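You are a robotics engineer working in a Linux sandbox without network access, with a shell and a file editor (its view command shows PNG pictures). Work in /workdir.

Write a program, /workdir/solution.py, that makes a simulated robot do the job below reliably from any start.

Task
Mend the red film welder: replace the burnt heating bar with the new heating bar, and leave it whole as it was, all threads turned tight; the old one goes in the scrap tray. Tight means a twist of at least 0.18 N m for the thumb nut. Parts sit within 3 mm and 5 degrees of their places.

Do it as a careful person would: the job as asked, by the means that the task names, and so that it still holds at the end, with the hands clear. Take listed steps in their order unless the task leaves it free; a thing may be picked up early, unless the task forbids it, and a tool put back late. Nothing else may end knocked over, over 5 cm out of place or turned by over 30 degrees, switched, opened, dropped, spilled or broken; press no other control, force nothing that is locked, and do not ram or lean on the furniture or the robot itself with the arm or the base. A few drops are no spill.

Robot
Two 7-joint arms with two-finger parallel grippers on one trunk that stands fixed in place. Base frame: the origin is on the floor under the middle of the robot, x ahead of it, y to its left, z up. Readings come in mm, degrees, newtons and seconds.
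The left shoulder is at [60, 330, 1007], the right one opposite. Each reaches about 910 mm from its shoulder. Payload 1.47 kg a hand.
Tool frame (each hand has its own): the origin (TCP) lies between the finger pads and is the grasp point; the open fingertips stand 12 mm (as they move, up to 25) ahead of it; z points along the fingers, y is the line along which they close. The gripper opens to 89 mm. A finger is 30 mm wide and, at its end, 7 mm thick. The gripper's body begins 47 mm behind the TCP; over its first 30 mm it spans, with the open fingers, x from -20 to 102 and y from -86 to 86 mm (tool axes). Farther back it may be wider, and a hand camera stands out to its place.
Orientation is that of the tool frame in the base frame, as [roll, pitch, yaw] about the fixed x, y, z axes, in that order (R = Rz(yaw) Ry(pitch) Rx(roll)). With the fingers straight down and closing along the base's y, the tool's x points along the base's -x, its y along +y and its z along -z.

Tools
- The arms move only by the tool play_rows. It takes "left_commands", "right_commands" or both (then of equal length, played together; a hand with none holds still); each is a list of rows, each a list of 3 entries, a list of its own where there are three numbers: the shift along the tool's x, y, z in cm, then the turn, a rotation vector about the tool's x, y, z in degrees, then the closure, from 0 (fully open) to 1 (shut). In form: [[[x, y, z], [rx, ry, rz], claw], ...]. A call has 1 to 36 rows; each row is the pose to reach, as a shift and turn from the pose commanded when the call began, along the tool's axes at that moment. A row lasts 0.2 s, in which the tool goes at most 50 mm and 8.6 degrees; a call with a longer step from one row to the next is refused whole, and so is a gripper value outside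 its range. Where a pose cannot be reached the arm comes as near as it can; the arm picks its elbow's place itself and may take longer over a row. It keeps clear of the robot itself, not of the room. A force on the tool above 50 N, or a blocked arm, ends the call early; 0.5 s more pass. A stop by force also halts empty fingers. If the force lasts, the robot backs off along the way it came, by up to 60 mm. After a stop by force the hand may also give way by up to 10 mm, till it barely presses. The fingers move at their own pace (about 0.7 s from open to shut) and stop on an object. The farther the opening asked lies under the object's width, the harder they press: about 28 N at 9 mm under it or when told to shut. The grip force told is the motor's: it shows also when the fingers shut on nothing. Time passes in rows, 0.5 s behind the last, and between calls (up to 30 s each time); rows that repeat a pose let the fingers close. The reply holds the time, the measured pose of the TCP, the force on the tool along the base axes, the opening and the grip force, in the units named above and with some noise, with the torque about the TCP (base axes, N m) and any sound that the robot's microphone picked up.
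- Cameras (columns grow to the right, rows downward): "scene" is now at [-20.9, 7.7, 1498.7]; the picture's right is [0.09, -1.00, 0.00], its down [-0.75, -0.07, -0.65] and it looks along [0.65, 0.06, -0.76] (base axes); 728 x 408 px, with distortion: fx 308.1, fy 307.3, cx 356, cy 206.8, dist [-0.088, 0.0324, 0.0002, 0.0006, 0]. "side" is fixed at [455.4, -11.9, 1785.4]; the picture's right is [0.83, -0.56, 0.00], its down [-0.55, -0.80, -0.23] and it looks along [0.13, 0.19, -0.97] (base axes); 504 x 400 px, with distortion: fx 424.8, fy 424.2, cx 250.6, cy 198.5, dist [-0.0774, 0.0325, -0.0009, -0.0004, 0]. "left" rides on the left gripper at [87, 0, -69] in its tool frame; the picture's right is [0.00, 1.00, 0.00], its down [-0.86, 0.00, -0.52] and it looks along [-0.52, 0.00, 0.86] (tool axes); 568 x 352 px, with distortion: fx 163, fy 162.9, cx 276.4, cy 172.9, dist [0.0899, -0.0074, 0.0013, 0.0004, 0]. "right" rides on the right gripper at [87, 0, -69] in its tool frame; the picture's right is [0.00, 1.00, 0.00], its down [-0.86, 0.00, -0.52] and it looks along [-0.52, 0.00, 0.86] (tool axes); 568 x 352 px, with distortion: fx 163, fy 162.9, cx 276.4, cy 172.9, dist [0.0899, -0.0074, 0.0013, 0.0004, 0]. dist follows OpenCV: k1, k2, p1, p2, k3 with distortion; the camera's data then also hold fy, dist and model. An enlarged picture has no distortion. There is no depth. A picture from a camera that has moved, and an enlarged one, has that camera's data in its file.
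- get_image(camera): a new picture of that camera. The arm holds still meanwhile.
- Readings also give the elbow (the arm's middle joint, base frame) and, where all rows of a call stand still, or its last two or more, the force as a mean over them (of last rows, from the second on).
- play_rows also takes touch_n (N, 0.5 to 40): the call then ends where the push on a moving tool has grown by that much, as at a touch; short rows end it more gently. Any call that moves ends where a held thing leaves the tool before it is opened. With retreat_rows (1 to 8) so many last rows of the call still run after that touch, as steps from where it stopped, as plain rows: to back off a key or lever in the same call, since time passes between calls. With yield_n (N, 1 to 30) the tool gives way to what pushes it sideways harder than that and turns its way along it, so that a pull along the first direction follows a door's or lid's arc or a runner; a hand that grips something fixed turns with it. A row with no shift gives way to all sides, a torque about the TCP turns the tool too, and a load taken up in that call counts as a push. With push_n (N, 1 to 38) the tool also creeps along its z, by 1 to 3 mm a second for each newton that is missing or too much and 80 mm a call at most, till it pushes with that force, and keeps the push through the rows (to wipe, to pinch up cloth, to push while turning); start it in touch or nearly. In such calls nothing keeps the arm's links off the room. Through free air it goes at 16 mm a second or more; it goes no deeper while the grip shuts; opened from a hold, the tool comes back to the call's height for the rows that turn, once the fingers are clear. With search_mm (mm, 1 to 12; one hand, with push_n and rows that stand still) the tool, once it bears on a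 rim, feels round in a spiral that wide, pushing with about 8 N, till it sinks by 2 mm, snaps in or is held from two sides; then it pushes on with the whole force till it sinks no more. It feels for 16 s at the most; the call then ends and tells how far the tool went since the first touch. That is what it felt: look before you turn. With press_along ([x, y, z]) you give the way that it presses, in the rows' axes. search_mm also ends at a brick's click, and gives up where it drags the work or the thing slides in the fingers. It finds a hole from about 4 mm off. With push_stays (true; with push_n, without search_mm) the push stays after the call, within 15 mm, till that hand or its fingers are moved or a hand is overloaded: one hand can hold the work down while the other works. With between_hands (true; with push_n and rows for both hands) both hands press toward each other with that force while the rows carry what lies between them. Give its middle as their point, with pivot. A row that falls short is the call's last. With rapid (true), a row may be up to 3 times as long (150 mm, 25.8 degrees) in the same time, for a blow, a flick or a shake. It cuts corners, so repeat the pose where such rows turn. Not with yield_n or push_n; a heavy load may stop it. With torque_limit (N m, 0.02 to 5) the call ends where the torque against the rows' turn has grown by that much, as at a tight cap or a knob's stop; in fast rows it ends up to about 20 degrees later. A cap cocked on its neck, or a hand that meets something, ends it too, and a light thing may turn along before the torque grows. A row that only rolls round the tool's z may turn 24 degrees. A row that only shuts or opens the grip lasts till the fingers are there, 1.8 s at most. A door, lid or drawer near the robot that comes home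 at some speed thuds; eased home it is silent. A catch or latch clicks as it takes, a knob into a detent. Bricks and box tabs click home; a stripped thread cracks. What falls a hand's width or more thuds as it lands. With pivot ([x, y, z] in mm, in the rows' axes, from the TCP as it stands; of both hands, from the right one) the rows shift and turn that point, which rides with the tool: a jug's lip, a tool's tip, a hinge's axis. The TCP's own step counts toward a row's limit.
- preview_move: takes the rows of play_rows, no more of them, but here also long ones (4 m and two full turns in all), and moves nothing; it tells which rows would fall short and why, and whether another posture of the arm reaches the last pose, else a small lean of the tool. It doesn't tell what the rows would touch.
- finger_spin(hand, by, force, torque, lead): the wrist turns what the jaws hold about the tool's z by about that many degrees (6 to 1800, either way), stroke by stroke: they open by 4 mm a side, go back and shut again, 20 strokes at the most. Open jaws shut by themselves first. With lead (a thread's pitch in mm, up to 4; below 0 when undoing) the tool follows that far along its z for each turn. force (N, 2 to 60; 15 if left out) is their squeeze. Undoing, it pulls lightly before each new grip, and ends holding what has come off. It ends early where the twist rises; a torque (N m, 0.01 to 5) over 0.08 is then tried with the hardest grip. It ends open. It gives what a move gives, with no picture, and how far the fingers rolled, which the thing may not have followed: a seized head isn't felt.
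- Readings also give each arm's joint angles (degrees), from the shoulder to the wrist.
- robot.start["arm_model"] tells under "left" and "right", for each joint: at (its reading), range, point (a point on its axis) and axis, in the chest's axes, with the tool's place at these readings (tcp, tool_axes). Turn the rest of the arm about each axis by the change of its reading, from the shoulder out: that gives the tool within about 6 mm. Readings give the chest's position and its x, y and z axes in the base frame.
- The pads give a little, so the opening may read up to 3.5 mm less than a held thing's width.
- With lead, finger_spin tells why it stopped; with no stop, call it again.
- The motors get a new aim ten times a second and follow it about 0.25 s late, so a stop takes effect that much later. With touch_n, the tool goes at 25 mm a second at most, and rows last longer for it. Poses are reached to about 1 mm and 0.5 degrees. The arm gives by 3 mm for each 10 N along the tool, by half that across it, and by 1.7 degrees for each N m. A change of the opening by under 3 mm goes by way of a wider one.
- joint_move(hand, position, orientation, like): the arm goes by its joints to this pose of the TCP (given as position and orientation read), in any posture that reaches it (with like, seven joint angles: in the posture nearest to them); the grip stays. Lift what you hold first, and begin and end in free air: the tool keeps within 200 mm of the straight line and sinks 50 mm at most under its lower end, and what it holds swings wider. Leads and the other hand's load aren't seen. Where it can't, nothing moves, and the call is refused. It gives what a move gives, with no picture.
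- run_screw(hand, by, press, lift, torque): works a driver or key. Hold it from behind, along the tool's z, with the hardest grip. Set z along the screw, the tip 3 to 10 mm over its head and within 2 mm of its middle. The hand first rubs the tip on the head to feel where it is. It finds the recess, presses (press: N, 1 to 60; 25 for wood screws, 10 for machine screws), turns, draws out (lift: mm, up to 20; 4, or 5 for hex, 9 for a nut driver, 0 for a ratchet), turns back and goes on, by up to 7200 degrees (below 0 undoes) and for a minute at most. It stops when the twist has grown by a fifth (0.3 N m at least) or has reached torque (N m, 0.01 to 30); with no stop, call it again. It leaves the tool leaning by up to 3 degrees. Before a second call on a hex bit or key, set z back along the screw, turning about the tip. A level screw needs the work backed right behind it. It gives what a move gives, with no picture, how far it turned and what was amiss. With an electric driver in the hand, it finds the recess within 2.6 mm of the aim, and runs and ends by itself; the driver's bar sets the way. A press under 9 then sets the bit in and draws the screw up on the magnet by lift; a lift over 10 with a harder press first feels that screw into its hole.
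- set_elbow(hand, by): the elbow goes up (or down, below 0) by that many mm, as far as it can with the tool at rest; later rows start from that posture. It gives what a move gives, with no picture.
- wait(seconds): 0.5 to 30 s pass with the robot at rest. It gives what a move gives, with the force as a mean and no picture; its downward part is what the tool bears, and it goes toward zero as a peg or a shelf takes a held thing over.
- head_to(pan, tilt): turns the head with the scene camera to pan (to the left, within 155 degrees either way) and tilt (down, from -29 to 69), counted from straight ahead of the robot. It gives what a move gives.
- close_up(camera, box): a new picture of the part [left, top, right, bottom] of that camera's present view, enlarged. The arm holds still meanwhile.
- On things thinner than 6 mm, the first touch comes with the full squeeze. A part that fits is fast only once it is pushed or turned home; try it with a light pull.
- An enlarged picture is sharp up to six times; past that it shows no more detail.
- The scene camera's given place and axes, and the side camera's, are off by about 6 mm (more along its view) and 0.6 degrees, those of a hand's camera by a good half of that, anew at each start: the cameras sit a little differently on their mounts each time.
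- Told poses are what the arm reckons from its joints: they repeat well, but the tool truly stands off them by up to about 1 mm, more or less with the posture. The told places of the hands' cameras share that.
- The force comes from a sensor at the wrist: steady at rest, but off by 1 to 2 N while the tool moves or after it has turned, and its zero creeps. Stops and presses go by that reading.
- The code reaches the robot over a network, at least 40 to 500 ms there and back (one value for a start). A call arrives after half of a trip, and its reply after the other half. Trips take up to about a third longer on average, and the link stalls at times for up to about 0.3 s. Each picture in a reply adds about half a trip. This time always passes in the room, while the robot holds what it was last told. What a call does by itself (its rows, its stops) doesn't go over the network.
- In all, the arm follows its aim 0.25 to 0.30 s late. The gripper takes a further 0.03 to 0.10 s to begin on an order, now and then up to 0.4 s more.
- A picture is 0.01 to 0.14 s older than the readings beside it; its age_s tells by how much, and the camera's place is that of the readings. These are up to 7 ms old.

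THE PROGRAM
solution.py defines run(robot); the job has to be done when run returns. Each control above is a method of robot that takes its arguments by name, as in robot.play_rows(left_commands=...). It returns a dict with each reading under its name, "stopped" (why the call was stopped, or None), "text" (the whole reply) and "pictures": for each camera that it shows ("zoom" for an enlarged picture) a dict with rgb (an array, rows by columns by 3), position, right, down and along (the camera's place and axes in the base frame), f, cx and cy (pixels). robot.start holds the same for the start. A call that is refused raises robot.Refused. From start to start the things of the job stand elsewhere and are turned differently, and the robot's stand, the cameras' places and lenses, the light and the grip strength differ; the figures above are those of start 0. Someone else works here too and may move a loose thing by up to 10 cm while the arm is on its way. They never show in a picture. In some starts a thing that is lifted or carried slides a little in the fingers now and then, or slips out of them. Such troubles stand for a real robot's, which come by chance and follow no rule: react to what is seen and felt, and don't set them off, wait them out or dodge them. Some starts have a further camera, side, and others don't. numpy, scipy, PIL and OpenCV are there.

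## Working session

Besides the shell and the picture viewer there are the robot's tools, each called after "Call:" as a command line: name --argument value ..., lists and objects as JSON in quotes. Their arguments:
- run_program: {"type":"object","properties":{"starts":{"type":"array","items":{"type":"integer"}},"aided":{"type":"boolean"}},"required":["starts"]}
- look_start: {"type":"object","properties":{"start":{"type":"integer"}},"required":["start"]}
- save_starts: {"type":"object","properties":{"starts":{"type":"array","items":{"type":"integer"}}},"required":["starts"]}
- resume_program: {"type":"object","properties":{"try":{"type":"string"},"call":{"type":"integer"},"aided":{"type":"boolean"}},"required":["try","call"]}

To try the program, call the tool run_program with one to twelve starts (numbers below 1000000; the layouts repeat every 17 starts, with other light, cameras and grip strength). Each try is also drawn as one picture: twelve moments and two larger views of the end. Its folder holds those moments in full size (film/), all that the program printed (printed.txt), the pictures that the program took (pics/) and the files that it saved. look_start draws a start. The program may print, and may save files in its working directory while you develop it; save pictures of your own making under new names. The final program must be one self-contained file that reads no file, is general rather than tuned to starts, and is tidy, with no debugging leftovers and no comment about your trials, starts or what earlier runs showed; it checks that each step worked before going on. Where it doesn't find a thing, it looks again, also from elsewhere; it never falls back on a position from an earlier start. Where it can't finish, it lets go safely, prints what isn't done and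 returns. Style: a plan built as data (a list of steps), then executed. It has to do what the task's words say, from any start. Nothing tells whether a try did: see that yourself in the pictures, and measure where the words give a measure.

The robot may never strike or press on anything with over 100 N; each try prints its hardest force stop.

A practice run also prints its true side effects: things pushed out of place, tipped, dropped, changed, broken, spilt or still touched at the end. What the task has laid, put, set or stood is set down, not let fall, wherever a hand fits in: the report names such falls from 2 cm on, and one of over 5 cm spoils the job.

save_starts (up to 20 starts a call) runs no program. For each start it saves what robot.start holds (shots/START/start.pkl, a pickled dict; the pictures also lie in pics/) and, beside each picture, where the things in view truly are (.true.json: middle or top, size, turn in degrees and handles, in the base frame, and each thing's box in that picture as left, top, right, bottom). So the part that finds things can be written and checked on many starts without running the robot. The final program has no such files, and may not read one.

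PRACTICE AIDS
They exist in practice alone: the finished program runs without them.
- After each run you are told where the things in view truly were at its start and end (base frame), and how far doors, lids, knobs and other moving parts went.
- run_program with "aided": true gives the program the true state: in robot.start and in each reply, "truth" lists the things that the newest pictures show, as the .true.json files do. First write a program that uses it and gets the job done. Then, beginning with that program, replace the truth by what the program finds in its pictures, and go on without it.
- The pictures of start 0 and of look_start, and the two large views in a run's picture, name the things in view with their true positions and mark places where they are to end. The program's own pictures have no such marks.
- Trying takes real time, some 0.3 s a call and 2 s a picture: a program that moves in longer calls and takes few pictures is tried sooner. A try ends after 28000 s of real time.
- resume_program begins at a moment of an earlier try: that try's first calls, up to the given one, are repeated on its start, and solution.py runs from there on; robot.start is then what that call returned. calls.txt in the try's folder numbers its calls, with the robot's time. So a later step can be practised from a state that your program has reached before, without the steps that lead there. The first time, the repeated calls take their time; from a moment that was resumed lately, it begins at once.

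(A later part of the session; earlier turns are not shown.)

```bash
cd /workdir; cat dev/p4_bench.py
```

```text
# ---------------------------------------------------------------- the bench, and where the hands can work on it

HOVER = 40.0
TRAVEL_HEIGHT = 866.0
NUT_GAP = 37.0
RELAY_COST, RELAY_SPOTS = 30.0, 16
NUT_TURNS = [yaw_matrix(turn) for turn in range(0, 360, 30)]


@dataclass
class Carry:
    """A planned grasp with the place it leads to; in a relay that is a place from which the part is taken anew."""
    cost: float
    hand: Hand = None
    hold: Fit = None
    target: Fit = None
    relay: bool = False


@dataclass
class Strokes:
    """How a nut is turned: by which hand, with what lean, and between which headings."""
    cost: float
    hand: Hand
    lean: float
    low: float
    high: float


class Bench:
    """What is known of the things on the bench."""

    def __init__(self):
        self.board = self.welder = self.tray = self.rails = None
        self.inner_nut = Part('thumb nut at the hinge', (28, 28, 14), NUT_MARK, (1, 0, -1), np.array([-HOLE_X, 0, 814]))
        self.outer_nut = Part('outer thumb nut', (28, 28, 14), NUT_MARK, (1, 0, -1), np.array([HOLE_X, 0, 814]))
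        self.cover = Part('bar cover', (224, 26, 8), COVER_MARK, (-1, 0, 1), np.array([0, 0, 800]))
        self.old_bar = Part('burnt heating bar', (214, 18, 8), BAR_MARK, (-1, 0, 0), np.array([0, 0, 792]))
        self.new_bar = Part('new heating bar', (214, 18, 8), BAR_MARK, (0, 0, 1), np.array([0, 0, 792]), 'lost')
        self.nuts = [self.inner_nut, self.outer_nut]
        self.parts = self.nuts + [self.cover, self.old_bar, self.new_bar]
        self.kept = {}

    def seat(self, part):
        """Where a part comes to rest on the studs; for a nut that is where the thread begins."""
        return Fit(self.welder.place(part.seat + UP * THREAD_TRAVEL * part.is_nut), self.welder.axes)

    def off_studs(self, part, fit):
        """How far a part's holes are beside their studs."""
        studs = [hole.on(self.seat(part)).position for hole in part.holes]
        return max(min(flat_distance(hole.on(fit).position, stud) for stud in studs) for hole in part.holes)

    def put(self, part, fit):
        """Note where a part lies, now that no hand has it."""
        seat = self.seat(part).position
        if self.off_studs(part, fit) < 3 and part.seat[2] - 3 < fit.position[2] < seat[2] + 3:
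            part.fit, part.lies = level(seat, fit.yaw, np.clip(fit.position[2], part.seat[2], seat[2])), 'welder'
            return
        part.fit, part.lies = fit, 'bench'
        flat = level(fit.position, fit.yaw, self.floor_under(part) + part.size[2])
        if fit.tilt < 2.5 and abs(fit.position[2] - flat.position[2]) < 3:
            part.fit = flat

    def floor_under(self, part):
        """The height of what a part would come down on."""
        boxes = self.boxes(part, stack=False)
        boxes += [other.box.on(other.fit) for other in self.parts if other.lies == 'welder']
        centres = FLAT * part.balls(part.fit)[:, :3]
        return max(box.top for box in boxes if box.top < STUD_TOP - 1 and box.distance(centres + UP * box.centre[2]).min() < 5)

    def is_aside(self, part):
        centres = part.balls(part.fit)[:, :3]
        return part.lies == 'bench' and part.bottom < RAIL_TOP + 2 and WELDER_BASE.on(self.welder).distance(centres).min() > 20

    def is_in_tray(self, part):
        corners = part.box.on(part.fit).corners()
        return part.lies == 'bench' and TRAY.on(self.tray).distance(corners).max() < 2

    def set_welder(self, welder):
        for part in self.parts:
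            if part.lies == 'welder':
                part.fit = (part.fit.within(self.welder) if part.fit else Fit(part.seat, np.eye(3))).on(welder)
        self.welder = welder

    def stud_mark(self, nut):
        """What shows on top of a nut's stud, and where in the welder's frame."""
        outward = bearing(nut.seat)
        if nut.lies == 'welder':
            return NUT_MARK, level(nut.seat, outward, nut.fit.position[2])
        on_bar = 'welder' in (self.old_bar.lies, self.new_bar.lies)
        mark = STUD_IN_COVER if self.cover.lies == 'welder' else STUD_IN_BAR if on_bar else STUD_IN_BED
        return mark, level(nut.seat, outward, STUD_TOP)

    def welder_boxes(self):
        return [box.on(self.welder) for box in (WELDER_BASE, WELDER_HINGE, WELDER_ARM, ARM_PAD, ARM_HANDLE)]

    def boxes(self, without=None, stack=True):
        """What the hands must not run into."""
        boxes = [GROUND] + self.welder_boxes() + [box.on(self.tray) for box in TRAY_SHELL]
        boxes += [box.on(self.welder) for box in STUDS + [STACK_WITH_NUTS] * stack]
        boxes += [box.on(self.rails) for box in RAILS if self.rails]
        return boxes + [part.box.on(part.fit) for part in self.parts
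                        if part is not without and (part.lies == 'bench' or part.lies == 'welder' and part.is_nut)]

    def strain(self, hand, part, hold, fits, gap):
        """The poses with the part at each fit, and a cost for each: endless where it can't be used."""
        poses = hand.poses_for(hold, fits)
        above, high = raised(poses, HOVER), poses.copy()
        high[:, 2] = np.maximum(above[:, 2], TRAVEL_HEIGHT)
        reach = np.min([hand.spare_reach(at) for at in (poses, high)], axis=0)
        room, usable = np.zeros(len(poses)), reach > 4
        floors = np.round([fit.place([0, 0, -part.size[2]])[2] for fit in fits])
        for floor in set(floors[usable]):
            these = usable & (floors == floor)
            boxes = [box for box in self.boxes(part, stack=bool(floor < BED_TOP - 2)) if box.top > floor + 2]
            room[these] = np.min([hand.clearance(at[these], boxes, gap, load)
                                  for at, load in ((poses, NO_LOAD), (above, NO_LOAD), (high, part.balls(hold)))], axis=0)
        cost = np.maximum(0, 20 - reach) + 2 * np.maximum(0, 25 - room) + 0.03 * np.abs(poses[:, 3] - hand.azimuth(poses))
        return poses, np.where(room > 4, cost, np.inf)

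    def choose(self, hand, part, hold, options):
        """The cheapest of some options (fit, cost), as (cost, pose, fit)."""
        if not options:
            return np.inf, None, None
        if part.is_nut:
            options = [(Fit(fit.position, fit.axes @ turn), cost) for fit, cost in options for turn in NUT_TURNS]
        fits, costs = zip(*options)
        poses, strains = self.strain(hand, part, hold, fits, part.size[1] + 12)
        best = np.argmin(strains + costs)
        return strains[best] + costs[best], poses[best], fits[best]

    def pick_options(self, part):
        on_rails = part.lies == 'bench' and part.bottom > BOARD_TOP + 6 and not part.is_nut
        return [(part.rolled(part.fit, roll), 2.5 * abs(roll)) for roll in ((0, -6, 6, -12, 12, -18, 18) if on_rails else (0,))]

    def seat_options(self, part):
        """A part goes back with its ends as they lie; turned end for end only where it must."""
        seat = self.seat(part)
        return [(seat, 0.0), (seat.moved([0, 0, 0, 0, 0, 180]), 150.0)]

    def tray_options(self, part):
        return [(part.rolled(level(self.tray.place([x, y, 0]), self.tray.yaw + turn, TRAY_FLOOR + part.size[2]), roll),
                 0.5 * abs(x) + 0.5 * abs(y) + 1.2 * abs(roll))
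                for turn in (0, 180) for x in (0, -7, 7) for y in (0, -9, 9, -18, 18) for roll in range(-32, 33, 8)]

    def free_options(self, part, hands, count=100):
        """Free places on the board or across the rails that all these hands may reach, the best first."""
        along = self.welder.yaw + wrap(self.board.yaw - self.welder.yaw, 180)
        step = 20 if part.is_nut else 15
        grid = self.board.place([(x, y, BOARD_TOP) for x in range(-420, 421, step) for y in range(-150, 151, step)])
        layers = [(grid, yaw) for yaw in ([along] if part.is_nut else along + np.arange(-90, 90, 15))]
        if self.rails and not part.is_nut:
            grid = self.rails.place([(x, y, RAIL_TOP) for x in range(-50, 51, 10) for y in range(-30, 31, 10)])
            layers.append((grid, along + wrap(self.rails.yaw + 90 - along, 180)))
        boxes = self.boxes(part) + [TRAY.on(self.tray)]
        kept = [other.box.on(fit) for other, fit in self.kept.items() if part in self.parts[:3] and other is not part]
        options = []
        for grid, yaw in layers:
            balls = part.balls(level((0, 0), yaw, part.size[2]))
            spots = grid[:, None] + balls[:, :3]
            inside = (BOARD.half[:2] - np.abs(self.board.local(spots)[..., :2])).min(axis=-1) + 5
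            near = [inside] + [box.distance(spots) for box in boxes if box.top > grid[0, 2] + 1]
            room = (np.min(near, axis=0) - balls[:, 3]).min(axis=1)
            far = np.max([np.linalg.norm((grid - hand.shoulder)[:, :2], axis=1) for hand in hands], axis=0)
            cost = (0.08 * np.linalg.norm((grid - self.welder.position)[:, :2], axis=1) + 2 * np.maximum(0, 40 - room)
                    + 0.7 * np.maximum(0, far - 670) + 0.2 * abs(yaw - along))
            cost += 0.8 * np.maximum(0, 110 - UNDER_ARM.on(self.welder).distance(grid))
            for box in kept:
                cost += 6 * np.maximum(0, 35 - (box.distance(spots) - balls[:, 3]).min(axis=1))
            options += [(cost[k], grid[k], yaw) for k in np.flatnonzero((room > 12) & (far < 820))]
        options.sort(key=lambda option: option[0])
        return [(level(place, yaw + turn, place[2] + part.size[2]), cost + 0.3 * turn)
                for cost, place, yaw in options[:count] for turn in ((0,) if part.is_nut else (0, 180))]

    def parking_options(self, part, hands):
        return [option for hand in hands for option in self.free_options(part, [hand], 250 if part.is_nut else 80)]

    def plan_carry(self, part, hands, sources, targets):
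        """The cheapest way for one hand to take a part from one of the sources to one of the targets."""
        turns, alongs = ((15,), (0,)) if part.is_nut else ((0, 180), (0, -20, 20, -40, 40))
        starts, best = [], Carry(np.inf)
        for turn, along, lean, hand in itertools.product(turns, alongs, (0, -10, 10, -20, 20, 30), hands if targets else ()):
            hold = part.hold(turn, along, lean)
            cost = 0.5 * abs(along) + 1.5 * abs(lean) + 15 * (not hand.calibrated)
            starts.append(Carry(cost + self.choose(hand, part, hold, sources)[0], hand, hold))
        for start in sorted(starts, key=lambda start: start.cost):
            if start.cost + min(cost for _, cost in targets) >= best.cost:
                break
            cost, _, target = self.choose(start.hand, part, start.hold, targets)
            if start.cost + cost < best.cost:
                best = Carry(start.cost + cost, start.hand, start.hold, target)
        return best

    def plan_fetch(self, part, hands, targets):
        """The first carry of a part toward a target.

        Where that is easier, the part is first set down between the hands and then taken anew.
        """
        sources = self.pick_options(part)
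        best = self.plan_carry(part, hands, sources, targets)
        if best.cost < RELAY_COST + 30:
            return best
        spots = self.free_options(part, hands, 30) + [spot for hand in hands for spot in self.free_options(part, [hand], 3)]
        for spot, cost in sorted(spots, key=lambda option: option[1])[:RELAY_SPOTS]:
            cost += RELAY_COST
            if cost < best.cost:
                cost += self.plan_carry(part, hands, [(spot, 0.0)], targets).cost
            if cost < best.cost:
                first = self.plan_carry(part, hands, sources, [(spot, cost)])
                if first.cost < best.cost:
                    best = Carry(first.cost, first.hand, first.hold, spot, relay=True)
        return best

    def keep_room(self, hands):
        """Keep places for the long parts that are still to be moved, so that others are not laid there."""
        self.kept = {}
        for bar, targets in ((self.new_bar, self.seat_options), (self.old_bar, self.tray_options)):
            carry = self.plan_fetch(bar, hands, targets(bar))
            if carry.relay:
                self.kept[bar] = carry.target
        cover = self.cover
        carry = self.plan_carry(cover, hands, self.pick_options(cover), self.parking_options(cover, hands))
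        if carry.hand:
            self.kept[cover] = carry.target

    def plan_strokes(self, nut, hands):
        """The best way to turn a nut on its stud."""
        plans = []
        for hand, lean in itertools.product(hands, (0, 8, 14, 20, 26, 32, 38)):
            place = self.welder.place(nut.seat)
            headings = hand.azimuth(place) + np.arange(-135, 136, 5)
            fits = [level(place, heading - 15, place[2]) for heading in headings]
            poses, strains = self.strain(hand, nut, nut.hold(15, 0, lean), fits, NUT_GAP)
            runs, count = ndimage.label(np.isfinite(strains) & (hand.spare_reach(raised(poses, 6)) > 12))
            for run in (headings[runs == k + 1] for k in range(count)):
                if np.ptp(run) >= 90:
                    cost = 7000 / (np.ptp(run) - 30) + 40 * (lean > 0) + 2 * lean + 45 * (not hand.calibrated)
                    plans.append(Strokes(cost, hand, lean, run[0], run[-1]))
        if not plans:
            raise Trouble(f'no hand can turn the {nut.name}')
        return min(plans, key=lambda plan: plan.cost)

    def viewpoint(self, hand, points, wish, gap, room=12.0):
        """The pose nearest to the wished one from which the hand's camera sees the points."""
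        shifts = (0, -20, 20, -40, 40, -70, 70, -110, 110, -160, 160)
        changes = np.array(list(itertools.product(shifts, shifts, (0, 25, 60, 110), (0, -20, 20, -45, 45), (0, 15))), float)
        costs = np.linalg.norm(changes * [1, 1, 1.3, 1.2, 2.5], axis=1)
        poses = wish + np.column_stack([changes[:, :3] @ yaw_matrix(wish[3]).T, changes[:, 3:], np.zeros(len(changes))])
        boxes = self.boxes()
        for batch in np.array_split(poses[np.argsort(costs, kind='stable')], 12):
            batch = batch[(hand.spare_reach(batch) > 5) & hand.sees(batch, points, gap)]
            if len(batch):
                batch = batch[hand.clearance(batch, boxes, gap) > room]
            if len(batch):
                return batch[0]
        raise Trouble(f'the {hand.name} hand cannot get a view')
```

```bash
cd /workdir; sed -n 1,330p dev/p5_job.py
```

```text
# ---------------------------------------------------------------- the work

SURE = 0.6
ATTEMPTS = 6
THREAD_TURN = THREAD_TRAVEL * 360 / PITCH
SNUG_TWIST, TIGHT_TWISTS = 0.16, (0.34, 0.26)
HEAD_TURNS = [(0, 0), (25, 0), (-25, 0), (0, -12), (55, 0), (-55, 0), (100, 0), (-100, 0)]
CALIBRATION_LOOKS = [(-110, (0, 0, 55)), (-60, (85, 50, 75)), (0, (0, 0, 55)), (0, (60, -70, 120)),
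                     (60, (90, -30, 65)), (110, (0, 0, 55))]


def found(fit):
    return fit.support > SURE and fit.seen > 0.7


class Job:
    """The steps of the repair and the skills they are made of."""

    def __init__(self, robot):
        self.robot, self.bench = robot, Bench()
        self.hands = [Hand(robot, 'left'), Hand(robot, 'right')]
        self.scene_welder = None

    # Moving.

    def check_move(self, hand, stopped=None):
        part = hand.held
        if part and hand.gap < part.size[1] - 6:
            part.fit, part.lies, hand.held = hand.hold.on(hand.frame), 'lost', None
            raise Trouble(f'the {part.name} slipped out of the fingers')
        if stopped:
            raise Trouble(f'the {hand.name} hand was stopped: {stopped}')

    def shift(self, hand, *waypoints, **options):
        """A move that nothing should stop."""
        self.check_move(hand, hand.move(*waypoints, **options))

    def feel(self, hand, pose, step, force=3.0):
        """A move that ends at a touch. Tells whether there was one."""
        stopped = hand.move(pose, step=step, touch_n=force)
        self.check_move(hand)
        return bool(stopped)

    def go(self, hand, pose, gap=None):
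        """Through free air to a pose, with the other hand out of the way."""
        for other in self.hands:
            if other is not hand:
                self.park(other)
        self.travel(hand, pose, gap)

    def park(self, hand):
        if flat_distance(hand.aim, hand.rest) > 30:
            self.travel(hand, hand.rest, None)

    def travel(self, hand, pose, gap):
        gap = hand.opening if gap is None or hand.held else gap
        way = hand.route(pose, self.bench.boxes(), TRAVEL_HEIGHT, max(gap, hand.gap))
        pace = dict(step=32.0) if hand.held else dict(step=65.0, turn=16.0, rapid=True)
        self.check_move(hand, hand.glide(*way, gap=gap, **pace))

    def go_to_see(self, hand, points, wish, gap):
        gap = hand.gap if hand.held else gap
        self.go(hand, self.bench.viewpoint(hand, points, wish, gap, 10 if hand.calibrated else 18), gap)

    def hands_for(self, place):
        """The hands, the nearer one first."""
        return sorted(self.hands, key=lambda hand: flat_distance(hand.shoulder, place) + 60 * (not hand.calibrated))

    # Finding things from afar.

    def draw_back(self):
        """Bring both hands in toward the robot, clear of the bench and of the head camera's view."""
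        for hand in self.hands:
            near = at_height(hand.aim, max(hand.aim[2], hand.rest[2]))
            near[0] = min(near[0], hand.rest[0])
            self.shift(hand, near, hand.rest, gap=FULL_GAP, step=65.0, turn=16.0, rapid=True)

    def scene_picture(self):
        return View(self.robot.get_image(camera='scene')['pictures']['scene'])

    def scene_close_up(self, whole, points):
        return View(self.robot.close_up(camera='scene', box=whole.box_round(points))['pictures']['zoom'])

    def find_furniture(self):
        """Find welder, board and tray with the head camera, turning it until they are seen. Returns the picture."""
        bench, (pan, tilt) = self.bench, self.hands[0].reply['head pan, tilt']
        for aside, down in HEAD_TURNS:
            if aside or down:
                self.robot.head_to(pan=float(np.clip(pan + aside, -150, 150)), tilt=tilt + down)
            whole = self.scene_picture()
            welder = find_welder(whole, whole.position + unit(bearing(whole.axes[:, 2])) * 700, 650)
            if welder.support < 0.45 or welder.seen < 0.9:
                continue
            around = block(1000, 460, BOARD_TOP, 900).on(find_board(whole, welder.position))
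            view = self.scene_close_up(whole, around.corners())
            welder, board = find_welder(view, welder.position, 60, welder.yaw), find_board(view, welder.position)
            tray = find_tray(view, board.position, 450)
            if min(welder.support, board.support, tray.support) > 0.45:
                bench.set_welder(welder)
                bench.board, bench.tray, self.scene_welder = board, tray, welder
                return view
        raise Trouble('welder, board and tray are not all to be seen')

    def leave_out_known(self, view, part):
        bench = self.bench
        known = [other.box.on(other.fit) for other in bench.parts if other is not part and other.lies != 'lost']
        for box in bench.welder_boxes() + known:
            view.hide(box.corners())
        return view

    def scene_guesses(self, part, floor):
        """Places where the head camera sees something like the part, the best first."""
        bench, top, whole = self.bench, floor + part.size[2], self.scene_picture()
        view = self.leave_out_known(self.scene_close_up(whole, BOARD.on(bench.board).corners()), part)
        view.keep(BOARD.on(bench.board).corners(0.98) + UP * (top - BOARD_TOP))
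        view.hide(TRAY.on(bench.tray).corners(1.05))
        fits = []
        for rough in search_part(view, part, bench.board.position, 440, top)[:2]:
            close = self.scene_close_up(whole, block(380, 380, floor, top).on(level(rough.position, 0)).corners())
            fits += search_part(self.leave_out_known(close, part), part, rough.position, 70, top)[:1]
        return sorted(fits, key=lambda fit: -fit.support)

    # Finding things closely, with a hand's camera.

    @staticmethod
    def sight(hand, mark, guess, within, at_load=False):
        edges = guess.place(mark.edges(guess.local(hand.eye.on(hand.frame).position)).points)
        view = hand.look(np.vstack([edges + (within + 2) * unit(angle) for angle in range(0, 360, 90)]), at_load)
        return view, mark.find(view, guess, within)

    def look_from_above(self, hand, points, height=190.0):
        place = points.mean(axis=0)
        wish, gap = pose_with([65, 0, height], place, hand.azimuth(place)), hand.gap if hand.held else FULL_GAP
        self.go(hand, self.bench.viewpoint(hand, points, wish, gap, 35), gap)
        return hand.look()

    def refind_welder(self, hand):
        """Find the welder by its colour. A new place counts only when two looks agree on it."""
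        bench, seen = self.bench, self.bench.welder
        for height in (170, 210, 190):
            view = self.look_from_above(hand, seen.place([(x, 0, BED_TOP) for x in (-130, 119)]), height)
            welder = find_welder(view, seen.position, 150, seen.yaw)
            if found(welder):
                if flat_distance(welder.position, seen.position) < 25:
                    return bench.set_welder(welder)
                seen = welder
        raise Trouble('the welder is not where it was')

    def locate_welder(self, hand, nuts, wish):
        """Find the welder by the tops of these nuts' studs, from about the wished pose."""
        bench = self.bench
        freedom = np.array([20, 20, 1, 0, 0, 5] if len(nuts) > 1 else [20, 20, 0, 0, 0, 0])
        for within in (5, 14, 14):
            marks = [bench.stud_mark(nut) for nut in nuts]
            self.go_to_see(hand, np.vstack([mark.rim(at.on(bench.welder).position, 5) for mark, at in marks]), wish, 60.0)
            sights = [self.sight(hand, mark, at.on(bench.welder), within) for mark, at in marks]
            if all(found(fit) for _, fit in sights):
                sightings = [(at.position, view, fit.position) for (_, at), (view, fit) in zip(marks, sights)]
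                welder, miss = fit_sightings(sightings, bench.welder, freedom)
                if miss < 0.8:
                    bench.set_welder(level(welder.position, welder.yaw))
                    for nut, (_, fit) in zip(nuts, sights):
                        if nut.lies == 'welder':
                            nut.fit = Fit(nut.fit.position, fit.axes)
                    return
            if within > 5:
                before = bench.welder
                self.refind_welder(hand)
                wish = np.append(bench.welder.place(before.local(wish[:3])), wish[3:])
        raise Trouble('the studs cannot be made out')

    def measure(self, hand, part, guess, within, freedom):
        """A part's place from close-ups of its holes, or None."""
        sights = [self.sight(hand, part.mark, hole.on(guess), within, part is hand.held) for hole in part.holes]
        if not all(found(fit) for _, fit in sights):
            return None
        if part.is_nut:
            return sights[0][1]
        sightings = [(hole.position, view, seen.position) for hole, (view, seen) in zip(part.holes, sights)]
        fit = fit_outline([view for view, _ in sights], part.outline, fit_sightings(sightings, guess, freedom)[0],
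                          np.minimum(freedom, 2), (0.8, 0.5))
        return fit if fit.support > SURE else None

    def measure_held(self, hand):
        """See where the part now lies in the fingers."""
        for within in (6, 25):
            fit = self.measure(hand, hand.held, hand.hold.on(hand.frame), within, np.array([8, 0.5, 2, 0, 3, 0.5]))
            if fit:
                hand.hold = fit.within(hand.frame)
                return

    def measure_in_space(self, hand, part, guess):
        """From two sides: the place of a part that may lie at any height and tilt, or None."""
        sightings = []
        for turn in (-40, 40):
            wish = pose_with([45, 0, 90], guess.position, hand.azimuth(guess.position) + turn * hand.side)
            self.go_to_see(hand, part.rims(guess, 12), wish, 70.0)
            for hole in part.holes:
                view, fit = self.sight(hand, part.mark, hole.on(guess), 22)
                if not found(fit):
                    return None
                sightings.append((hole.position, view, fit.position))
            guess, miss = fit_sightings(sightings, fit if part.is_nut else guess, np.array([30, 30, 10, 0, 5, 10]))
        return guess if miss < (1.5 if hand.calibrated else 4) else None

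    def guesses(self, part):
        """Places where a part may be: below where it fell, near its last place, anywhere on the board."""
        bench, last = self.bench, part.fit
        yield level(last.position, last.yaw, bench.floor_under(part) + part.size[2])
        board = [bench.board.place([x, 0, 0]) for x in (-330, -110, 110, 330)]
        for place in [last.position] + sorted(board, key=lambda place: flat_distance(place, last.position)):
            hand, top = self.hands_for(place)[0], TRAY_FLOOR + part.size[2]
            view = self.leave_out_known(self.look_from_above(hand, (FLAT * place + UP * top)[None]), part)
            yield from [fit for fit in search_part(view, part, place, 200, top)[:2] if fit.support > 0.4]

    def refind(self, part):
        bench = self.bench
        part.lies = 'lost'
        for guess in self.guesses(part):
            fit = self.measure_in_space(self.hands_for(guess.position)[0], part, guess)
            if fit:
                return bench.put(part, fit.moved([0, 0, 0, 0, 0, 180 * (abs(wrap(fit.yaw - part.fit.yaw)) > 90)]))
        raise Trouble(f'the {part.name} is not to be seen')

    def whereabouts(self, part):
        if part.lies == 'lost':
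            self.refind(part)
        return part.lies

    def locate_part(self, hand, part, wish, within=12):
        """Find a loose part from about the wished pose. Tells whether it lies where it was thought to."""
        self.go_to_see(hand, part.rims(part.fit, within - 9), wish, 60.0)
        fit = self.measure(hand, part, part.fit, within, np.array([15, 15, 0.3, 0, 0, 10]))
        if fit:
            part.fit = fit
        else:
            self.refind(part)
        return bool(fit)

    def calibrate(self, hand, part):
        """Learn how a hand's camera sits, by looking from all round at the welder's studs or at a part's holes."""
        bench = self.bench
        if part.lies == 'welder':
            self.refind_welder(hand)
            marks, frame = [bench.stud_mark(nut) for nut in bench.nuts], bench.welder
        else:
            if not self.locate_part(hand, part, pose_with([45, 0, 90], part.fit.position, hand.azimuth(part.fit.position)), 20):
                return
            marks, frame = [(part.mark, hole) for hole in part.holes], part.fit
        main, at = min(marks, key=lambda pair: flat_distance(pair[1].on(frame).position, hand.shoulder))
        sightings, misses = [], []
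        for turn, spot in sorted(CALIBRATION_LOOKS, key=lambda look: look[0] * hand.side):
            place = at.on(frame).position
            self.go_to_see(hand, main.rim(place, 8), pose_with(spot, place, hand.azimuth(place) + turn), 70.0)
            for mark, hole in marks:
                if hand.sees(hand.pose[None], mark.rim(hole.on(frame).position, 3), hand.gap)[0]:
                    view, fit = self.sight(hand, mark, hole.on(frame), 8 if len(sightings) > 4 else 20)
                    sightings += [(hole.position, view, fit.position)] * found(fit)
            if sightings:
                hand.camera_fix, frame, misses = solve_camera(sightings, frame)
        good = sum(miss < 0.5 for miss in misses)
        if good < 5 or good < len(misses) - 2:
            hand.camera_fix = np.zeros(6)
            raise Trouble(f'the pictures of the {hand.name} camera do not agree')
        hand.calibrated = True
        if part.lies == 'welder':
            self.correct_survey(frame)
        else:
            part.fit = frame

    def correct_survey(self, welder):
        """The head camera is off by about the same for all that it saw."""
        bench, seen = self.bench, self.scene_welder
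        bench.set_welder(welder)
        if seen and flat_distance(welder.position, seen.position) < 40:
            for fit in filter(None, (bench.board, bench.tray, bench.rails, bench.new_bar.fit)):
                fit.position = fit.position + FLAT * (welder.position - seen.position)
        self.scene_welder = None

    # Taking and setting down.

    def take(self, hand, part, pose, gap):
        """Go down round a part and shut the fingers on it."""
        self.go(hand, raised(pose, HOVER), gap)
        if self.feel(hand, pose, 5, 6.0) and hand.pose[2] > pose[2] + 2:
            self.shift(hand, raised(pose, HOVER))
            raise Trouble(f'the fingers met something beside the {part.name}')
        hand.settle(at_height(pose, max(pose[2], hand.aim[2])), 0.9)
        hand.set_gap(0)
        if abs(hand.gap - part.size[1] + 1) > 3.5:
            hand.set_gap(gap)
            self.shift(hand, raised(pose, HOVER))
            raise Trouble(f'the fingers did not get the {part.name}')

    def pick(self, hand, part, hold):
        """Lift a part. Tells False where the grasp has to be planned anew."""
        bench = self.bench
        if not hand.calibrated:
            self.calibrate(hand, part)
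            return False
        wish = raised(bench.choose(hand, part, hold, bench.pick_options(part))[1], HOVER)
        if part.lies == 'welder':
            self.locate_welder(hand, bench.nuts, wish)
        elif not self.locate_part(hand, part, wish):
            return False
        cost, pose, _ = bench.choose(hand, part, hold, bench.pick_options(part))
        if not np.isfinite(cost):
            return False
        self.take(hand, part, pose, part.size[1] + 16)
        self.lift(hand, part, hold)
        return True

    def lift(self, hand, part, hold):
        hand.held, hand.hold, part.lies = part, hold, 'hand'
        top = raised(hand.aim, HOVER)
        self.shift(hand, raised(top, -8), step=4)
        self.shift(hand, top)

    def lower(self, hand, pose):
        """Lower a held part to about the pose, until it bears. Tells how far above the pose that was."""
        if not self.feel(hand, raised(pose, 4), 5, 5.0) and not self.feel(hand, raised(pose, -3), 0.8):
            self.feel(hand, raised(pose, -14), 1.2)
        return hand.pose[2] - pose[2]

    def release(self, hand, fit):
        """Let go of the held part, which stays at the fit."""
        part, hand.held = hand.held, None
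        self.bench.put(part, fit)
```

```bash
cd /workdir; sed -n 330,640p dev/p5_job.py; cat dev/p9_debug.py
```

```text
        self.bench.put(part, fit)
        hand.set_gap(part.size[1] + 12)
        self.shift(hand, raised(hand.aim, HOVER), step=15)

    def set_down(self, hand, options):
        """Set the held part down at the best of some places."""
        bench, part = self.bench, hand.held
        for _ in range(4):
            cost, pose, target = bench.choose(hand, part, hand.hold, options)
            if not np.isfinite(cost):
                break
            self.go(hand, raised(pose, HOVER))
            self.measure_held(hand)
            pose = hand.poses_for(hand.hold, [target])[0]
            self.shift(hand, raised(pose, HOVER - 10))
            if self.lower(hand, pose) < 3:
                fit = hand.hold.on(hand.frame)
                return self.release(hand, level(fit.position, fit.yaw, min(target.position[2], fit.position[2] + 2)))
            options = [option for option in options if flat_distance(option[0].position, target.position) > 30]
            self.shift(hand, raised(pose, HOVER))
        raise Trouble(f'there is nowhere to set the {part.name} down')

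    def holder(self, part):
        return next((hand for hand in self.hands if hand.held is part), None)

    def fetch(self, part, targets):
        """Get a part into a hand that can take it to one of the places that targets() gives."""
        bench = self.bench
        for _ in range(8):
            if self.holder(part):
                return self.holder(part)
            carry = bench.plan_fetch(part, self.hands, targets())
            if not carry.hand:
                raise Trouble(f'the {part.name} is out of reach')
            if self.pick(carry.hand, part, carry.hold) and carry.relay:
                self.set_down(carry.hand, [(carry.target, 0.0)] + bench.free_options(part, self.hands, 30))
        raise Trouble(f'the {part.name} could not be picked up')

    def slide_on(self, hand, pose):
        """Lower the held part over the studs to the pose; where it catches, feel for the holes. Tells whether it is on."""
        for searches_left in (2, 1, 0):
            self.feel(hand, at_height(hand.aim, pose[2] - 3), 1.0)
            if hand.pose[2] < pose[2] + 2.5:
                self.measure_held(hand)
                return self.bench.off_studs(hand.held, hand.hold.on(hand.frame)) < 2.5
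            if searches_left:
                hand.search(2.5)
        return False

    # The nuts.

    def turning_pose(self, nut, lean, heading, top):
        """The pose at which the fingers hold a nut on its stud, with its top at this height."""
        return pose_with(nut.hold(15, 0, lean).position, FLAT * self.bench.seat(nut).position + UP * top, heading, lean)

    def stroke(self, way, nut, by, pace, press=0.0, **options):
        """Turn the held nut about its stud, following the thread. Returns the angle turned and whether a twist ended it."""
        hand, lean = way.hand, way.lean
        first, top = hand.aim[3], frame_of(hand.aim).place(nut.hold(15, 0, lean).position)[2]
        pace, turns = min(pace, 8.3) if lean else pace, [0.0]
        while turns[-1] < abs(by):
            left = abs(by) - turns[-1]
            turns.append(turns[-1] + min(pace, 5.0 * len(turns), left, max(5.0, 0.6 * left)))
        stopped = hand.play([self.turning_pose(nut, lean, first + turn, top - press + turn * PITCH / 360)
                             for turn in np.sign(by) * np.array(turns[1:])], **options)
        turned = hand.aim[3] - first
        height = np.clip(nut.fit.position[2] + turned * PITCH / 360, nut.seat[2], nut.seat[2] + THREAD_TRAVEL)
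        nut.fit = level(nut.fit.position, nut.fit.yaw + turned, height)
        if stopped and 'torque' not in stopped:
            raise Trouble(f'turning the {nut.name} was stopped: {stopped}')
        return abs(turned), bool(stopped)

    def regrip(self, way, nut, heading):
        """Open, swing back round the nut to a heading, and shut again."""
        hand = way.hand
        headings = np.linspace(hand.aim[3], heading, 2 + int(abs(heading - hand.aim[3]) / (8.3 if way.lean else 23.5)))
        poses = [self.turning_pose(nut, way.lean, at, nut.fit.position[2]) for at in headings[1:]]
        stopped = hand.play([hand.aim] + poses + [poses[-1]] * 2, [NUT_GAP] * (len(poses) + 2) + [0.0])
        if stopped or abs(hand.gap - nut.size[1] + 1) > 3.5:
            raise Trouble(f'the fingers lost the {nut.name}')

    @staticmethod
    def on_flats(nut, heading, sense):
        """The first heading from this one on, going in this sense, at which the fingers meet the nut's flats."""
        return heading + sense * ((sense * (nut.fit.yaw + 15 - heading)) % 30)

    def holds_fast(self, hand):
        """Pull lightly: a nut on its thread holds the hand back."""
        start, height = hand.aim.copy(), hand.pose[2]
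        self.shift(hand, raised(start, 1.6), step=0.8, rest=2)
        fast = hand.pose[2] - height < 0.9
        if fast:
            self.shift(hand, start)
        return fast

    def grip_on_stud(self, nut, sense):
        """Take hold of a nut that sits on its stud, at the start of a stroke in this sense."""
        bench = self.bench
        way = bench.plan_strokes(nut, self.hands)
        if not way.hand.calibrated:
            self.calibrate(way.hand, nut)
            way = bench.plan_strokes(nut, [way.hand])
        start, top = way.low if sense > 0 else way.high, nut.fit.position[2]
        self.locate_welder(way.hand, [nut], self.turning_pose(nut, way.lean, start + 15 * sense, top + HOVER))
        self.take(way.hand, nut, self.turning_pose(nut, way.lean, self.on_flats(nut, start, sense), top), 42.0)
        return way

    def unscrew(self, nut):
        way = self.grip_on_stud(nut, 1)
        first, total = way.hand.aim[3], (nut.fit.position[2] - nut.seat[2]) * 360 / PITCH
        while total < 2.5 * THREAD_TURN:
            total += self.stroke(way, nut, 30 * ((way.high - first) // 30), 23.5)[0]
            if total > THREAD_TURN + 40 and not self.holds_fast(way.hand):
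                return self.lift(way.hand, nut, nut.hold(15, 0, way.lean))
            self.regrip(way, nut, first)
        raise Trouble(f'the {nut.name} does not come off')

    def tighten(self, way, nut):
        """Turn a nut slowly against its seat. Tells whether it stood up to the twist."""
        hand = way.hand
        for twist in TIGHT_TWISTS:
            hand.set_gap(NUT_GAP + 6)
            _, fit = self.sight(hand, NUT_MARK, nut.fit, 3)
            if fit.support > SURE:
                nut.fit = level(nut.fit.position, fit.yaw, nut.fit.position[2])
            self.regrip(way, nut, self.on_flats(nut, np.clip(hand.aim[3], way.low + 80, way.high), -1))
            if self.stroke(way, nut, -45, 3.0, torque_limit=twist)[1]:
                return True
        return False

    def run_down(self, nut):
        """Turn a nut down its thread until it is tight, and let go."""
        way, total = self.grip_on_stud(nut, -1), 0.0
        hand = way.hand
        while total < 1.8 * THREAD_TURN:
            turned, snug = self.stroke(way, nut, -30 * ((hand.aim[3] - way.low) // 30), 12.0, 0.7 * (total < 900),
                                       torque_limit=SNUG_TWIST)
            total += turned
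            if snug and self.tighten(way, nut):
                hand.set_gap(NUT_GAP + 6)
                self.shift(hand, raised(hand.aim, HOVER), step=15)
                return hand
            self.regrip(way, nut, self.on_flats(nut, way.high, -1))
        raise Trouble(f'the {nut.name} does not get tight')

    # The steps.

    def survey(self):
        bench, bar = self.bench, self.bench.new_bar
        self.draw_back()
        view = self.find_furniture()
        guesses = self.scene_guesses(bar, RAIL_TOP)
        if guesses and guesses[0].support > 0.5:
            bench.put(bar, level(guesses[0].position, guesses[0].yaw, RAIL_TOP + bar.size[2]))
        else:
            bar.fit = level(bench.board.position, bench.board.yaw)
            self.refind(bar)
        bar.fit = level(bar.fit.position, bench.welder.yaw + wrap(bar.fit.yaw - bench.welder.yaw, 180), bar.fit.position[2])
        rails = find_rails(view, bar.fit)
        bench.rails = rails if rails.support > 0.15 else None

    def prepare(self):
        bench = self.bench
        self.calibrate(bench.plan_strokes(bench.outer_nut, self.hands).hand, bench.outer_nut)
        bench.keep_room(self.hands)

    def lay_aside(self, part):
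        bench = self.bench
        if self.whereabouts(part) == 'welder' and part.is_nut:
            self.unscrew(part)
        if not bench.is_aside(part):
            hand = self.fetch(part, lambda: bench.parking_options(part, self.hands))
            self.set_down(hand, bench.parking_options(part, [hand]))

    def locate_tray(self, hand):
        bench = self.bench
        for height in (130, 190, 160):
            view = self.look_from_above(hand, bench.tray.place([(x, 0, TRAY_RIM) for x in (-130, 130)]), height)
            tray = find_tray(view, bench.tray.position, 140)
            if tray.support > 0.6:
                bench.tray, moved = tray, flat_distance(tray.position, bench.tray.position)
                if moved < 20:
                    return
        raise Trouble('the scrap tray is not to be seen')

    def scrap(self, part):
        bench = self.bench
        if self.whereabouts(part) != 'bench' or not bench.is_in_tray(part):
            hand = self.fetch(part, lambda: bench.tray_options(part))
            self.locate_tray(hand)
            self.set_down(hand, bench.tray_options(part))
            self.locate_part(hand, part, raised(hand.aim, 30), 16)
        if not bench.is_in_tray(part):
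            raise Trouble(f'the {part.name} does not lie in the tray')

    def seat_pose(self, hand):
        part = hand.held
        cost, pose, _ = self.bench.choose(hand, part, hand.hold, self.bench.seat_options(part))
        if not np.isfinite(cost):
            self.lay_aside(part)
            raise Trouble(f'the {part.name} has to be taken hold of anew')
        return pose

    def fit_on_studs(self, part):
        bench = self.bench
        if self.whereabouts(part) == 'welder':
            return
        hand = self.fetch(part, lambda: bench.seat_options(part))
        clear = STUD_TOP + part.size[2] - bench.seat(part).position[2]
        for _ in range(3):
            self.locate_welder(hand, [part] if part.is_nut else bench.nuts, raised(self.seat_pose(hand), clear + 18))
            self.measure_held(hand)
            pose = self.seat_pose(hand)
            self.go(hand, raised(pose, clear + 16))
            self.check_move(hand, hand.glide(raised(pose, clear + 3), step=6))
            hand.settle(raised(pose, clear + 3))
            if self.slide_on(hand, pose):
                return self.release(hand, Fit(bench.seat(part).position, hand.hold.on(hand.frame).axes))
            self.shift(hand, at_height(hand.aim, pose[2] + clear + 18), step=5)
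        self.lay_aside(part)
        raise Trouble(f'the {part.name} does not go over the studs')

    def screw_on(self, nut):
        self.fit_on_studs(nut)
        hand = self.run_down(nut)
        fit = self.measure_in_space(hand, nut, nut.fit)
        if fit and fit.position[2] > nut.seat[2] + 2.5:
            self.bench.put(nut, fit)
            self.unscrew(nut)
            raise Trouble(f'the {nut.name} jammed above its seat')

    def clear_hands(self):
        for hand in self.hands:
            self.park(hand)

    # After a trouble.

    def attempt(self, name, action, *arguments):
        """Tells whether the action went through."""
        try:
            action(*arguments)
        except (Trouble, self.robot.Refused) as trouble:
            print(f'{name}: {trouble}')
            return False
        return True

    def persist(self, name, action, *parts):
        """Do a step; it begins each time from where things then are. Tells whether it got done."""
        for _ in range(ATTEMPTS):
            if self.attempt(name, action, *parts):
                return True
            self.attempt('back off', self.recover)
        return False

    def recover(self):
        """Bring the hands up out of the work."""
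        for hand in self.hands:
            if not hand.held and hand.opening < NUT_GAP:
                hand.set_gap(NUT_GAP)
            if hand.aim[2] < TRAVEL_HEIGHT:
                self.shift(hand, at_height(hand.aim, TRAVEL_HEIGHT), step=8)

    def put_down_anyhow(self, hand):
        """Set down what a hand holds: at a free place, or else right where it is."""
        with contextlib.suppress(Trouble):
            self.set_down(hand, self.bench.parking_options(hand.held, [hand]))
        if hand.held:
            self.feel(hand, at_height(hand.aim, TABLE_TOP), 3.0, 4.0)
            self.release(hand, hand.hold.on(hand.frame))

    def give_up(self):
        for hand in self.hands:
            if hand.held:
                self.attempt('set down what is held', self.put_down_anyhow, hand)
        if self.bench.welder:
            self.attempt('take the hands clear', self.clear_hands)


def make_plan(job):
    """The steps in their order: (name, action, parts)."""
    bench = job.bench
    return [
        ('look over the bench', job.survey, ()),
        ('look closely at the welder', job.prepare, ()),
        ('take off the outer thumb nut', job.lay_aside, (bench.outer_nut,)),
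        ('take off the thumb nut at the hinge', job.lay_aside, (bench.inner_nut,)),
        ('take off the bar cover', job.lay_aside, (bench.cover,)),
        ('put the burnt heating bar in the scrap tray', job.scrap, (bench.old_bar,)),
        ('fit the new heating bar', job.fit_on_studs, (bench.new_bar,)),
        ('fit the bar cover', job.fit_on_studs, (bench.cover,)),
        ('screw on the thumb nut at the hinge', job.screw_on, (bench.inner_nut,)),
        ('screw on the outer thumb nut', job.screw_on, (bench.outer_nut,)),
        ('take the hands clear', job.clear_hands, ()),
    ]


def run(robot):
    job = Job(robot)
    plan = make_plan(job)
    for number, (name, action, parts) in enumerate(plan):
        if not job.persist(name, action, *parts):
            job.give_up()
            print('Not done: ' + '; '.join(name for name, _, _ in plan[number:]))
            return
    print('The welder is mended.')


# ================================================================ development aids
import pickle, time, traceback, sys
LOG, TEXT, CLOCK = [], [], [0.0]
np.set_printoptions(precision=2, suppress=True, linewidth=200)
def say(*a):
    TEXT.append('%7.1f ' % CLOCK[0] + ' '.join(str(x) for x in a))
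def brief(x):
    if isinstance(x, Fit): return 'Fit(%s y%.1f t%.1f s%.2f/%.2f)' % (x.position, x.yaw, x.tilt, x.support, x.seen)
    if isinstance(x, Carry): return 'Carry(%.0f %s hold %s to %s %s)' % (x.cost, brief(x.hand), brief(x.hold), brief(x.target), 'RELAY' * x.relay)
    if isinstance(x, Strokes): return '[%s, %d, %.0f, %.0f]' % (x.hand.name, x.lean, x.low, x.high)
    if isinstance(x, list) and x and isinstance(x[0], tuple) and len(x) > 5: return 'options'
    if isinstance(x, (Part, Hand)): return x.name
    if isinstance(x, (tuple, list)): return '[' + ', '.join(brief(y) for y in x[:5]) + ']'
    if isinstance(x, (float, np.floating)): return '%.2f' % x
    if isinstance(x, np.ndarray) and x.size > 8: return '...'
    if isinstance(x, (View, Mark, Outline, Box)) or callable(x): return '.'
    return str(x)
def packed(v):
    p = {k: x for k, x in v.picture.items() if k != 'rgb'}
    return dict(p=p, png=cv2.imencode('.png', v.rgb)[1], free=cv2.imencode('.png', v.free)[1], position=v.position, axes=v.axes, hand=getattr(v, 'dbg', None))
def plain(x):
    if isinstance(x, Fit): return ('fit', x.position, x.axes, x.support, x.seen)
    if isinstance(x, View): return packed(x)
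    if isinstance(x, Mark): return [k for k, v in globals().items() if v is x][0]
    if isinstance(x, (Part, Hand)): return x.name
    if isinstance(x, (list, tuple)): return [plain(y) for y in x]
    return None if callable(x) or isinstance(x, (Job, Bench, Strokes)) else x
DEPTH = [0]
def traced(f, name, keep=False, enter=False):
    def g(*a, **k):
        args = [x for x in a if not isinstance(x, (Job, Bench))]
        if enter: say('  ' * DEPTH[0] + '>', name, brief(args))
        DEPTH[0] += 1; t0 = time.process_time()
        try:
            r = f(*a, **k)
        except Trouble as e:
            say('  ' * (DEPTH[0] - 1) + '!', name, e); raise
        finally:
            DEPTH[0] -= 1
        dt = time.process_time() - t0
        if keep: LOG.append((name, CLOCK[0], plain(args), plain(r)))
        if not enter or r is not None: say('  ' * DEPTH[0] + ('#%d' % (len(LOG) - 1) if keep else '<'), name, '' if enter else brief(args), '->', brief(r), 'cpu %.1f' % dt if dt > 1 else '')
        return r
    return g
_look = Hand.look
def look(self, *a):
    v = _look(self, *a); v.dbg = (self.name, self.pose.copy(), self.gap, self.camera_fix.copy(), plain(self.held), plain(self.hold)); return v
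Hand.look = look
_mark_find = Mark.find
Stud.find = traced(Stud.find, 'find', True)
_traced_find = traced(_mark_find, 'find', True)
Mark.find = lambda self, *a: (_mark_find if isinstance(self, Stud) else _traced_find)(self, *a)
for n in ('find_welder', 'find_tray', 'find_board', 'find_rails', 'search_part'):
    globals()[n] = traced(globals()[n], n, True)
_solve = solve_camera
def solve_camera(s, g):
    r = _solve(s, g); say('      camera', r[0], brief(r[1]), r[2]); return r
_sightings = fit_sightings
def fit_sightings(*a):
    r = _sightings(*a); say('      sightings', brief(r)); return r
for n in ('plan_strokes', 'plan_fetch'):
    setattr(Bench, n, traced(getattr(Bench, n), n))
for n, f in list(vars(Job).items()):
    if callable(f) and not isinstance(f, staticmethod) and n not in ('__init__', 'check_move', 'park', 'hands_for', 'attempt', 'persist', 'whereabouts', 'guesses', 'scene_picture', 'seat_pose', 'shift', 'travel', 'go', 'holder', 'other', 'turning_pose', 'hole_rims', 'sight', 'leave_out_known', 'scene_close_up', 'go_to_see', 'feel', 'regrip', 'stroke'):
        setattr(Job, n, traced(f, n, enter=True))
_held = Job.measure_held
def measure_held(self, hand):
    before = hand.hold; _held(self, hand); d = hand.hold.within(before)
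    if hand.hold is before: say('HELD', hand.held.name.split()[0], ':unseen')
    elif np.abs(d.position).max() > 1.6 or d.tilt > 1.5: say('HELD', hand.held.name.split()[0], d.position.round(1), 't%.1f' % d.tilt)
Job.measure_held = measure_held
class Spy:
    def __init__(self, robot): self.r = robot; self.start = robot.start; self.Refused = robot.Refused; self.n = 0; self.truth = {}
    def __getattr__(self, name):
        def call(**k):
            r = getattr(self.r, name)(**k); self.n += 1
            CLOCK[0] = r.get('t', CLOCK[0])
            if name == 'play_rows':
                h = 'left' if 'left_commands' in k else 'right'; o = r[h + '_orientation']
                extra = r['text'].split('head pan')[1].split('\n', 1)[1:] if 'head pan' in r['text'] else ''
                extra = ' '.join(x for x in (extra[0].split('\n') if extra else []) if x.strip() and 'truth' not in x and not x.startswith('stopped'))[:200]
                say('  ' * DEPTH[0] + 'c%d %s n%d' % (self.n, h[0], len(k[h + '_commands'])), {a: b for a, b in k.items() if 'commands' not in a and a != 'rapid'} or '', r[h + '_position'], o, 'g%.1f/%.0f' % (r[h + '_finger_gap'], r[h + '_grip_force']),
                    'F', r.get(h + '_mean force', r[h + '_contact_force']), 'T', r[h + '_ft_torque'], 'STOP ' + r['stopped'][:70] if r['stopped'] else '', extra)
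            for t in r.get('truth', []):
                if 'centre' in t:
                    key = t['name'] + (str(round(t['centre'][1] / 90)) if 'nut' in t['name'] else ''); now = (t['centre'], t.get('yaw'), t.get('tilt'), t.get('now'))
                    if self.truth.get(key) != now: self.truth[key] = now; say('          truth', t['name'], *now[:3])
            return r
        return call
_route = Hand.route
def route(self, goal, *a):
    try: return _route(self, goal, *a)
    except Trouble:
        P = np.array([self.aim, goal, at_height(self.aim, max(866, self.aim[2])), at_height(goal, max(866, goal[2]))]); say('route', P.tolist(), self.spare_reach(P), self.clearance(P, a[0])); raise
Hand.route = route
STATES, RESUME, HOOK = {}, None, None
def enc(x):
    if isinstance(x, Strokes): return None
    if isinstance(x, Fit): return ('F', x.position.copy(), x.axes.copy())
    if isinstance(x, (Part, Hand)): return ('N', x.name)
    if isinstance(x, dict): return ('D', [(enc(k), enc(v)) for k, v in x.items() if not isinstance(k, str) or k not in ('robot', 'rgb', 'pictures', 'truth', 'mark', 'bench', 'hands')])
    if isinstance(x, list): return [enc(y) for y in x]
    return x.copy() if isinstance(x, np.ndarray) else x
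def dec(x, names):
    if isinstance(x, list): return [dec(y, names) for y in x]
    if isinstance(x, tuple) and x and isinstance(x[0], str):
        return Fit(x[1], x[2]) if x[0] == 'F' else names[x[1]] if x[0] == 'N' else {dec(k, names): dec(v, names) for k, v in x[1]}
    return x
_init, _plan = Job.__init__, make_plan
def init(self, robot):
    if not RESUME: return _init(self, robot)
    self.robot, self.bench, self.hands = robot, Bench(), [Hand.__new__(Hand) for _ in range(2)]
    names = {p.name: p for p in self.bench.parts}; names.update(left=self.hands[0], right=self.hands[1])
    for o, s in zip([self, self.bench] + self.hands + self.bench.parts, RESUME['objects']): vars(o).update(dec(s, names))
    for h in self.hands: h.robot = robot; h.lens['rgb'] = np.zeros((352, 568, 3), np.uint8)
    robot.n = RESUME['call']
Job.__init__ = init
def make_plan(job):
    def saving(i, step):
        def g(*a):
            STATES.setdefault(i, dict(step=i, call=job.robot.n, objects=[enc(vars(o)) for o in [job, job.bench] + job.hands + job.bench.parts]))
            say('STEP', i, 'call', job.robot.n)
            return step(*a)
        return g
    if HOOK: return [('hook', HOOK, (job,))]
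    return [(n, saving(i, s), a) for i, (n, s, a) in enumerate(_plan(job))][RESUME['step'] if RESUME else 0:RESUME.get('stop') if RESUME else None]
_run = run
def run(robot):
    try:
        _run(Spy(robot))
    except Exception:
        print(traceback.format_exc()[-900:]); say(traceback.format_exc())
    print('t=%.0f' % CLOCK[0])
    open('trace.txt', 'w').write('\n'.join(TEXT)); pickle.dump(LOG, open('log.pkl', 'wb')); pickle.dump(STATES, open('states.pkl', 'wb'))
```

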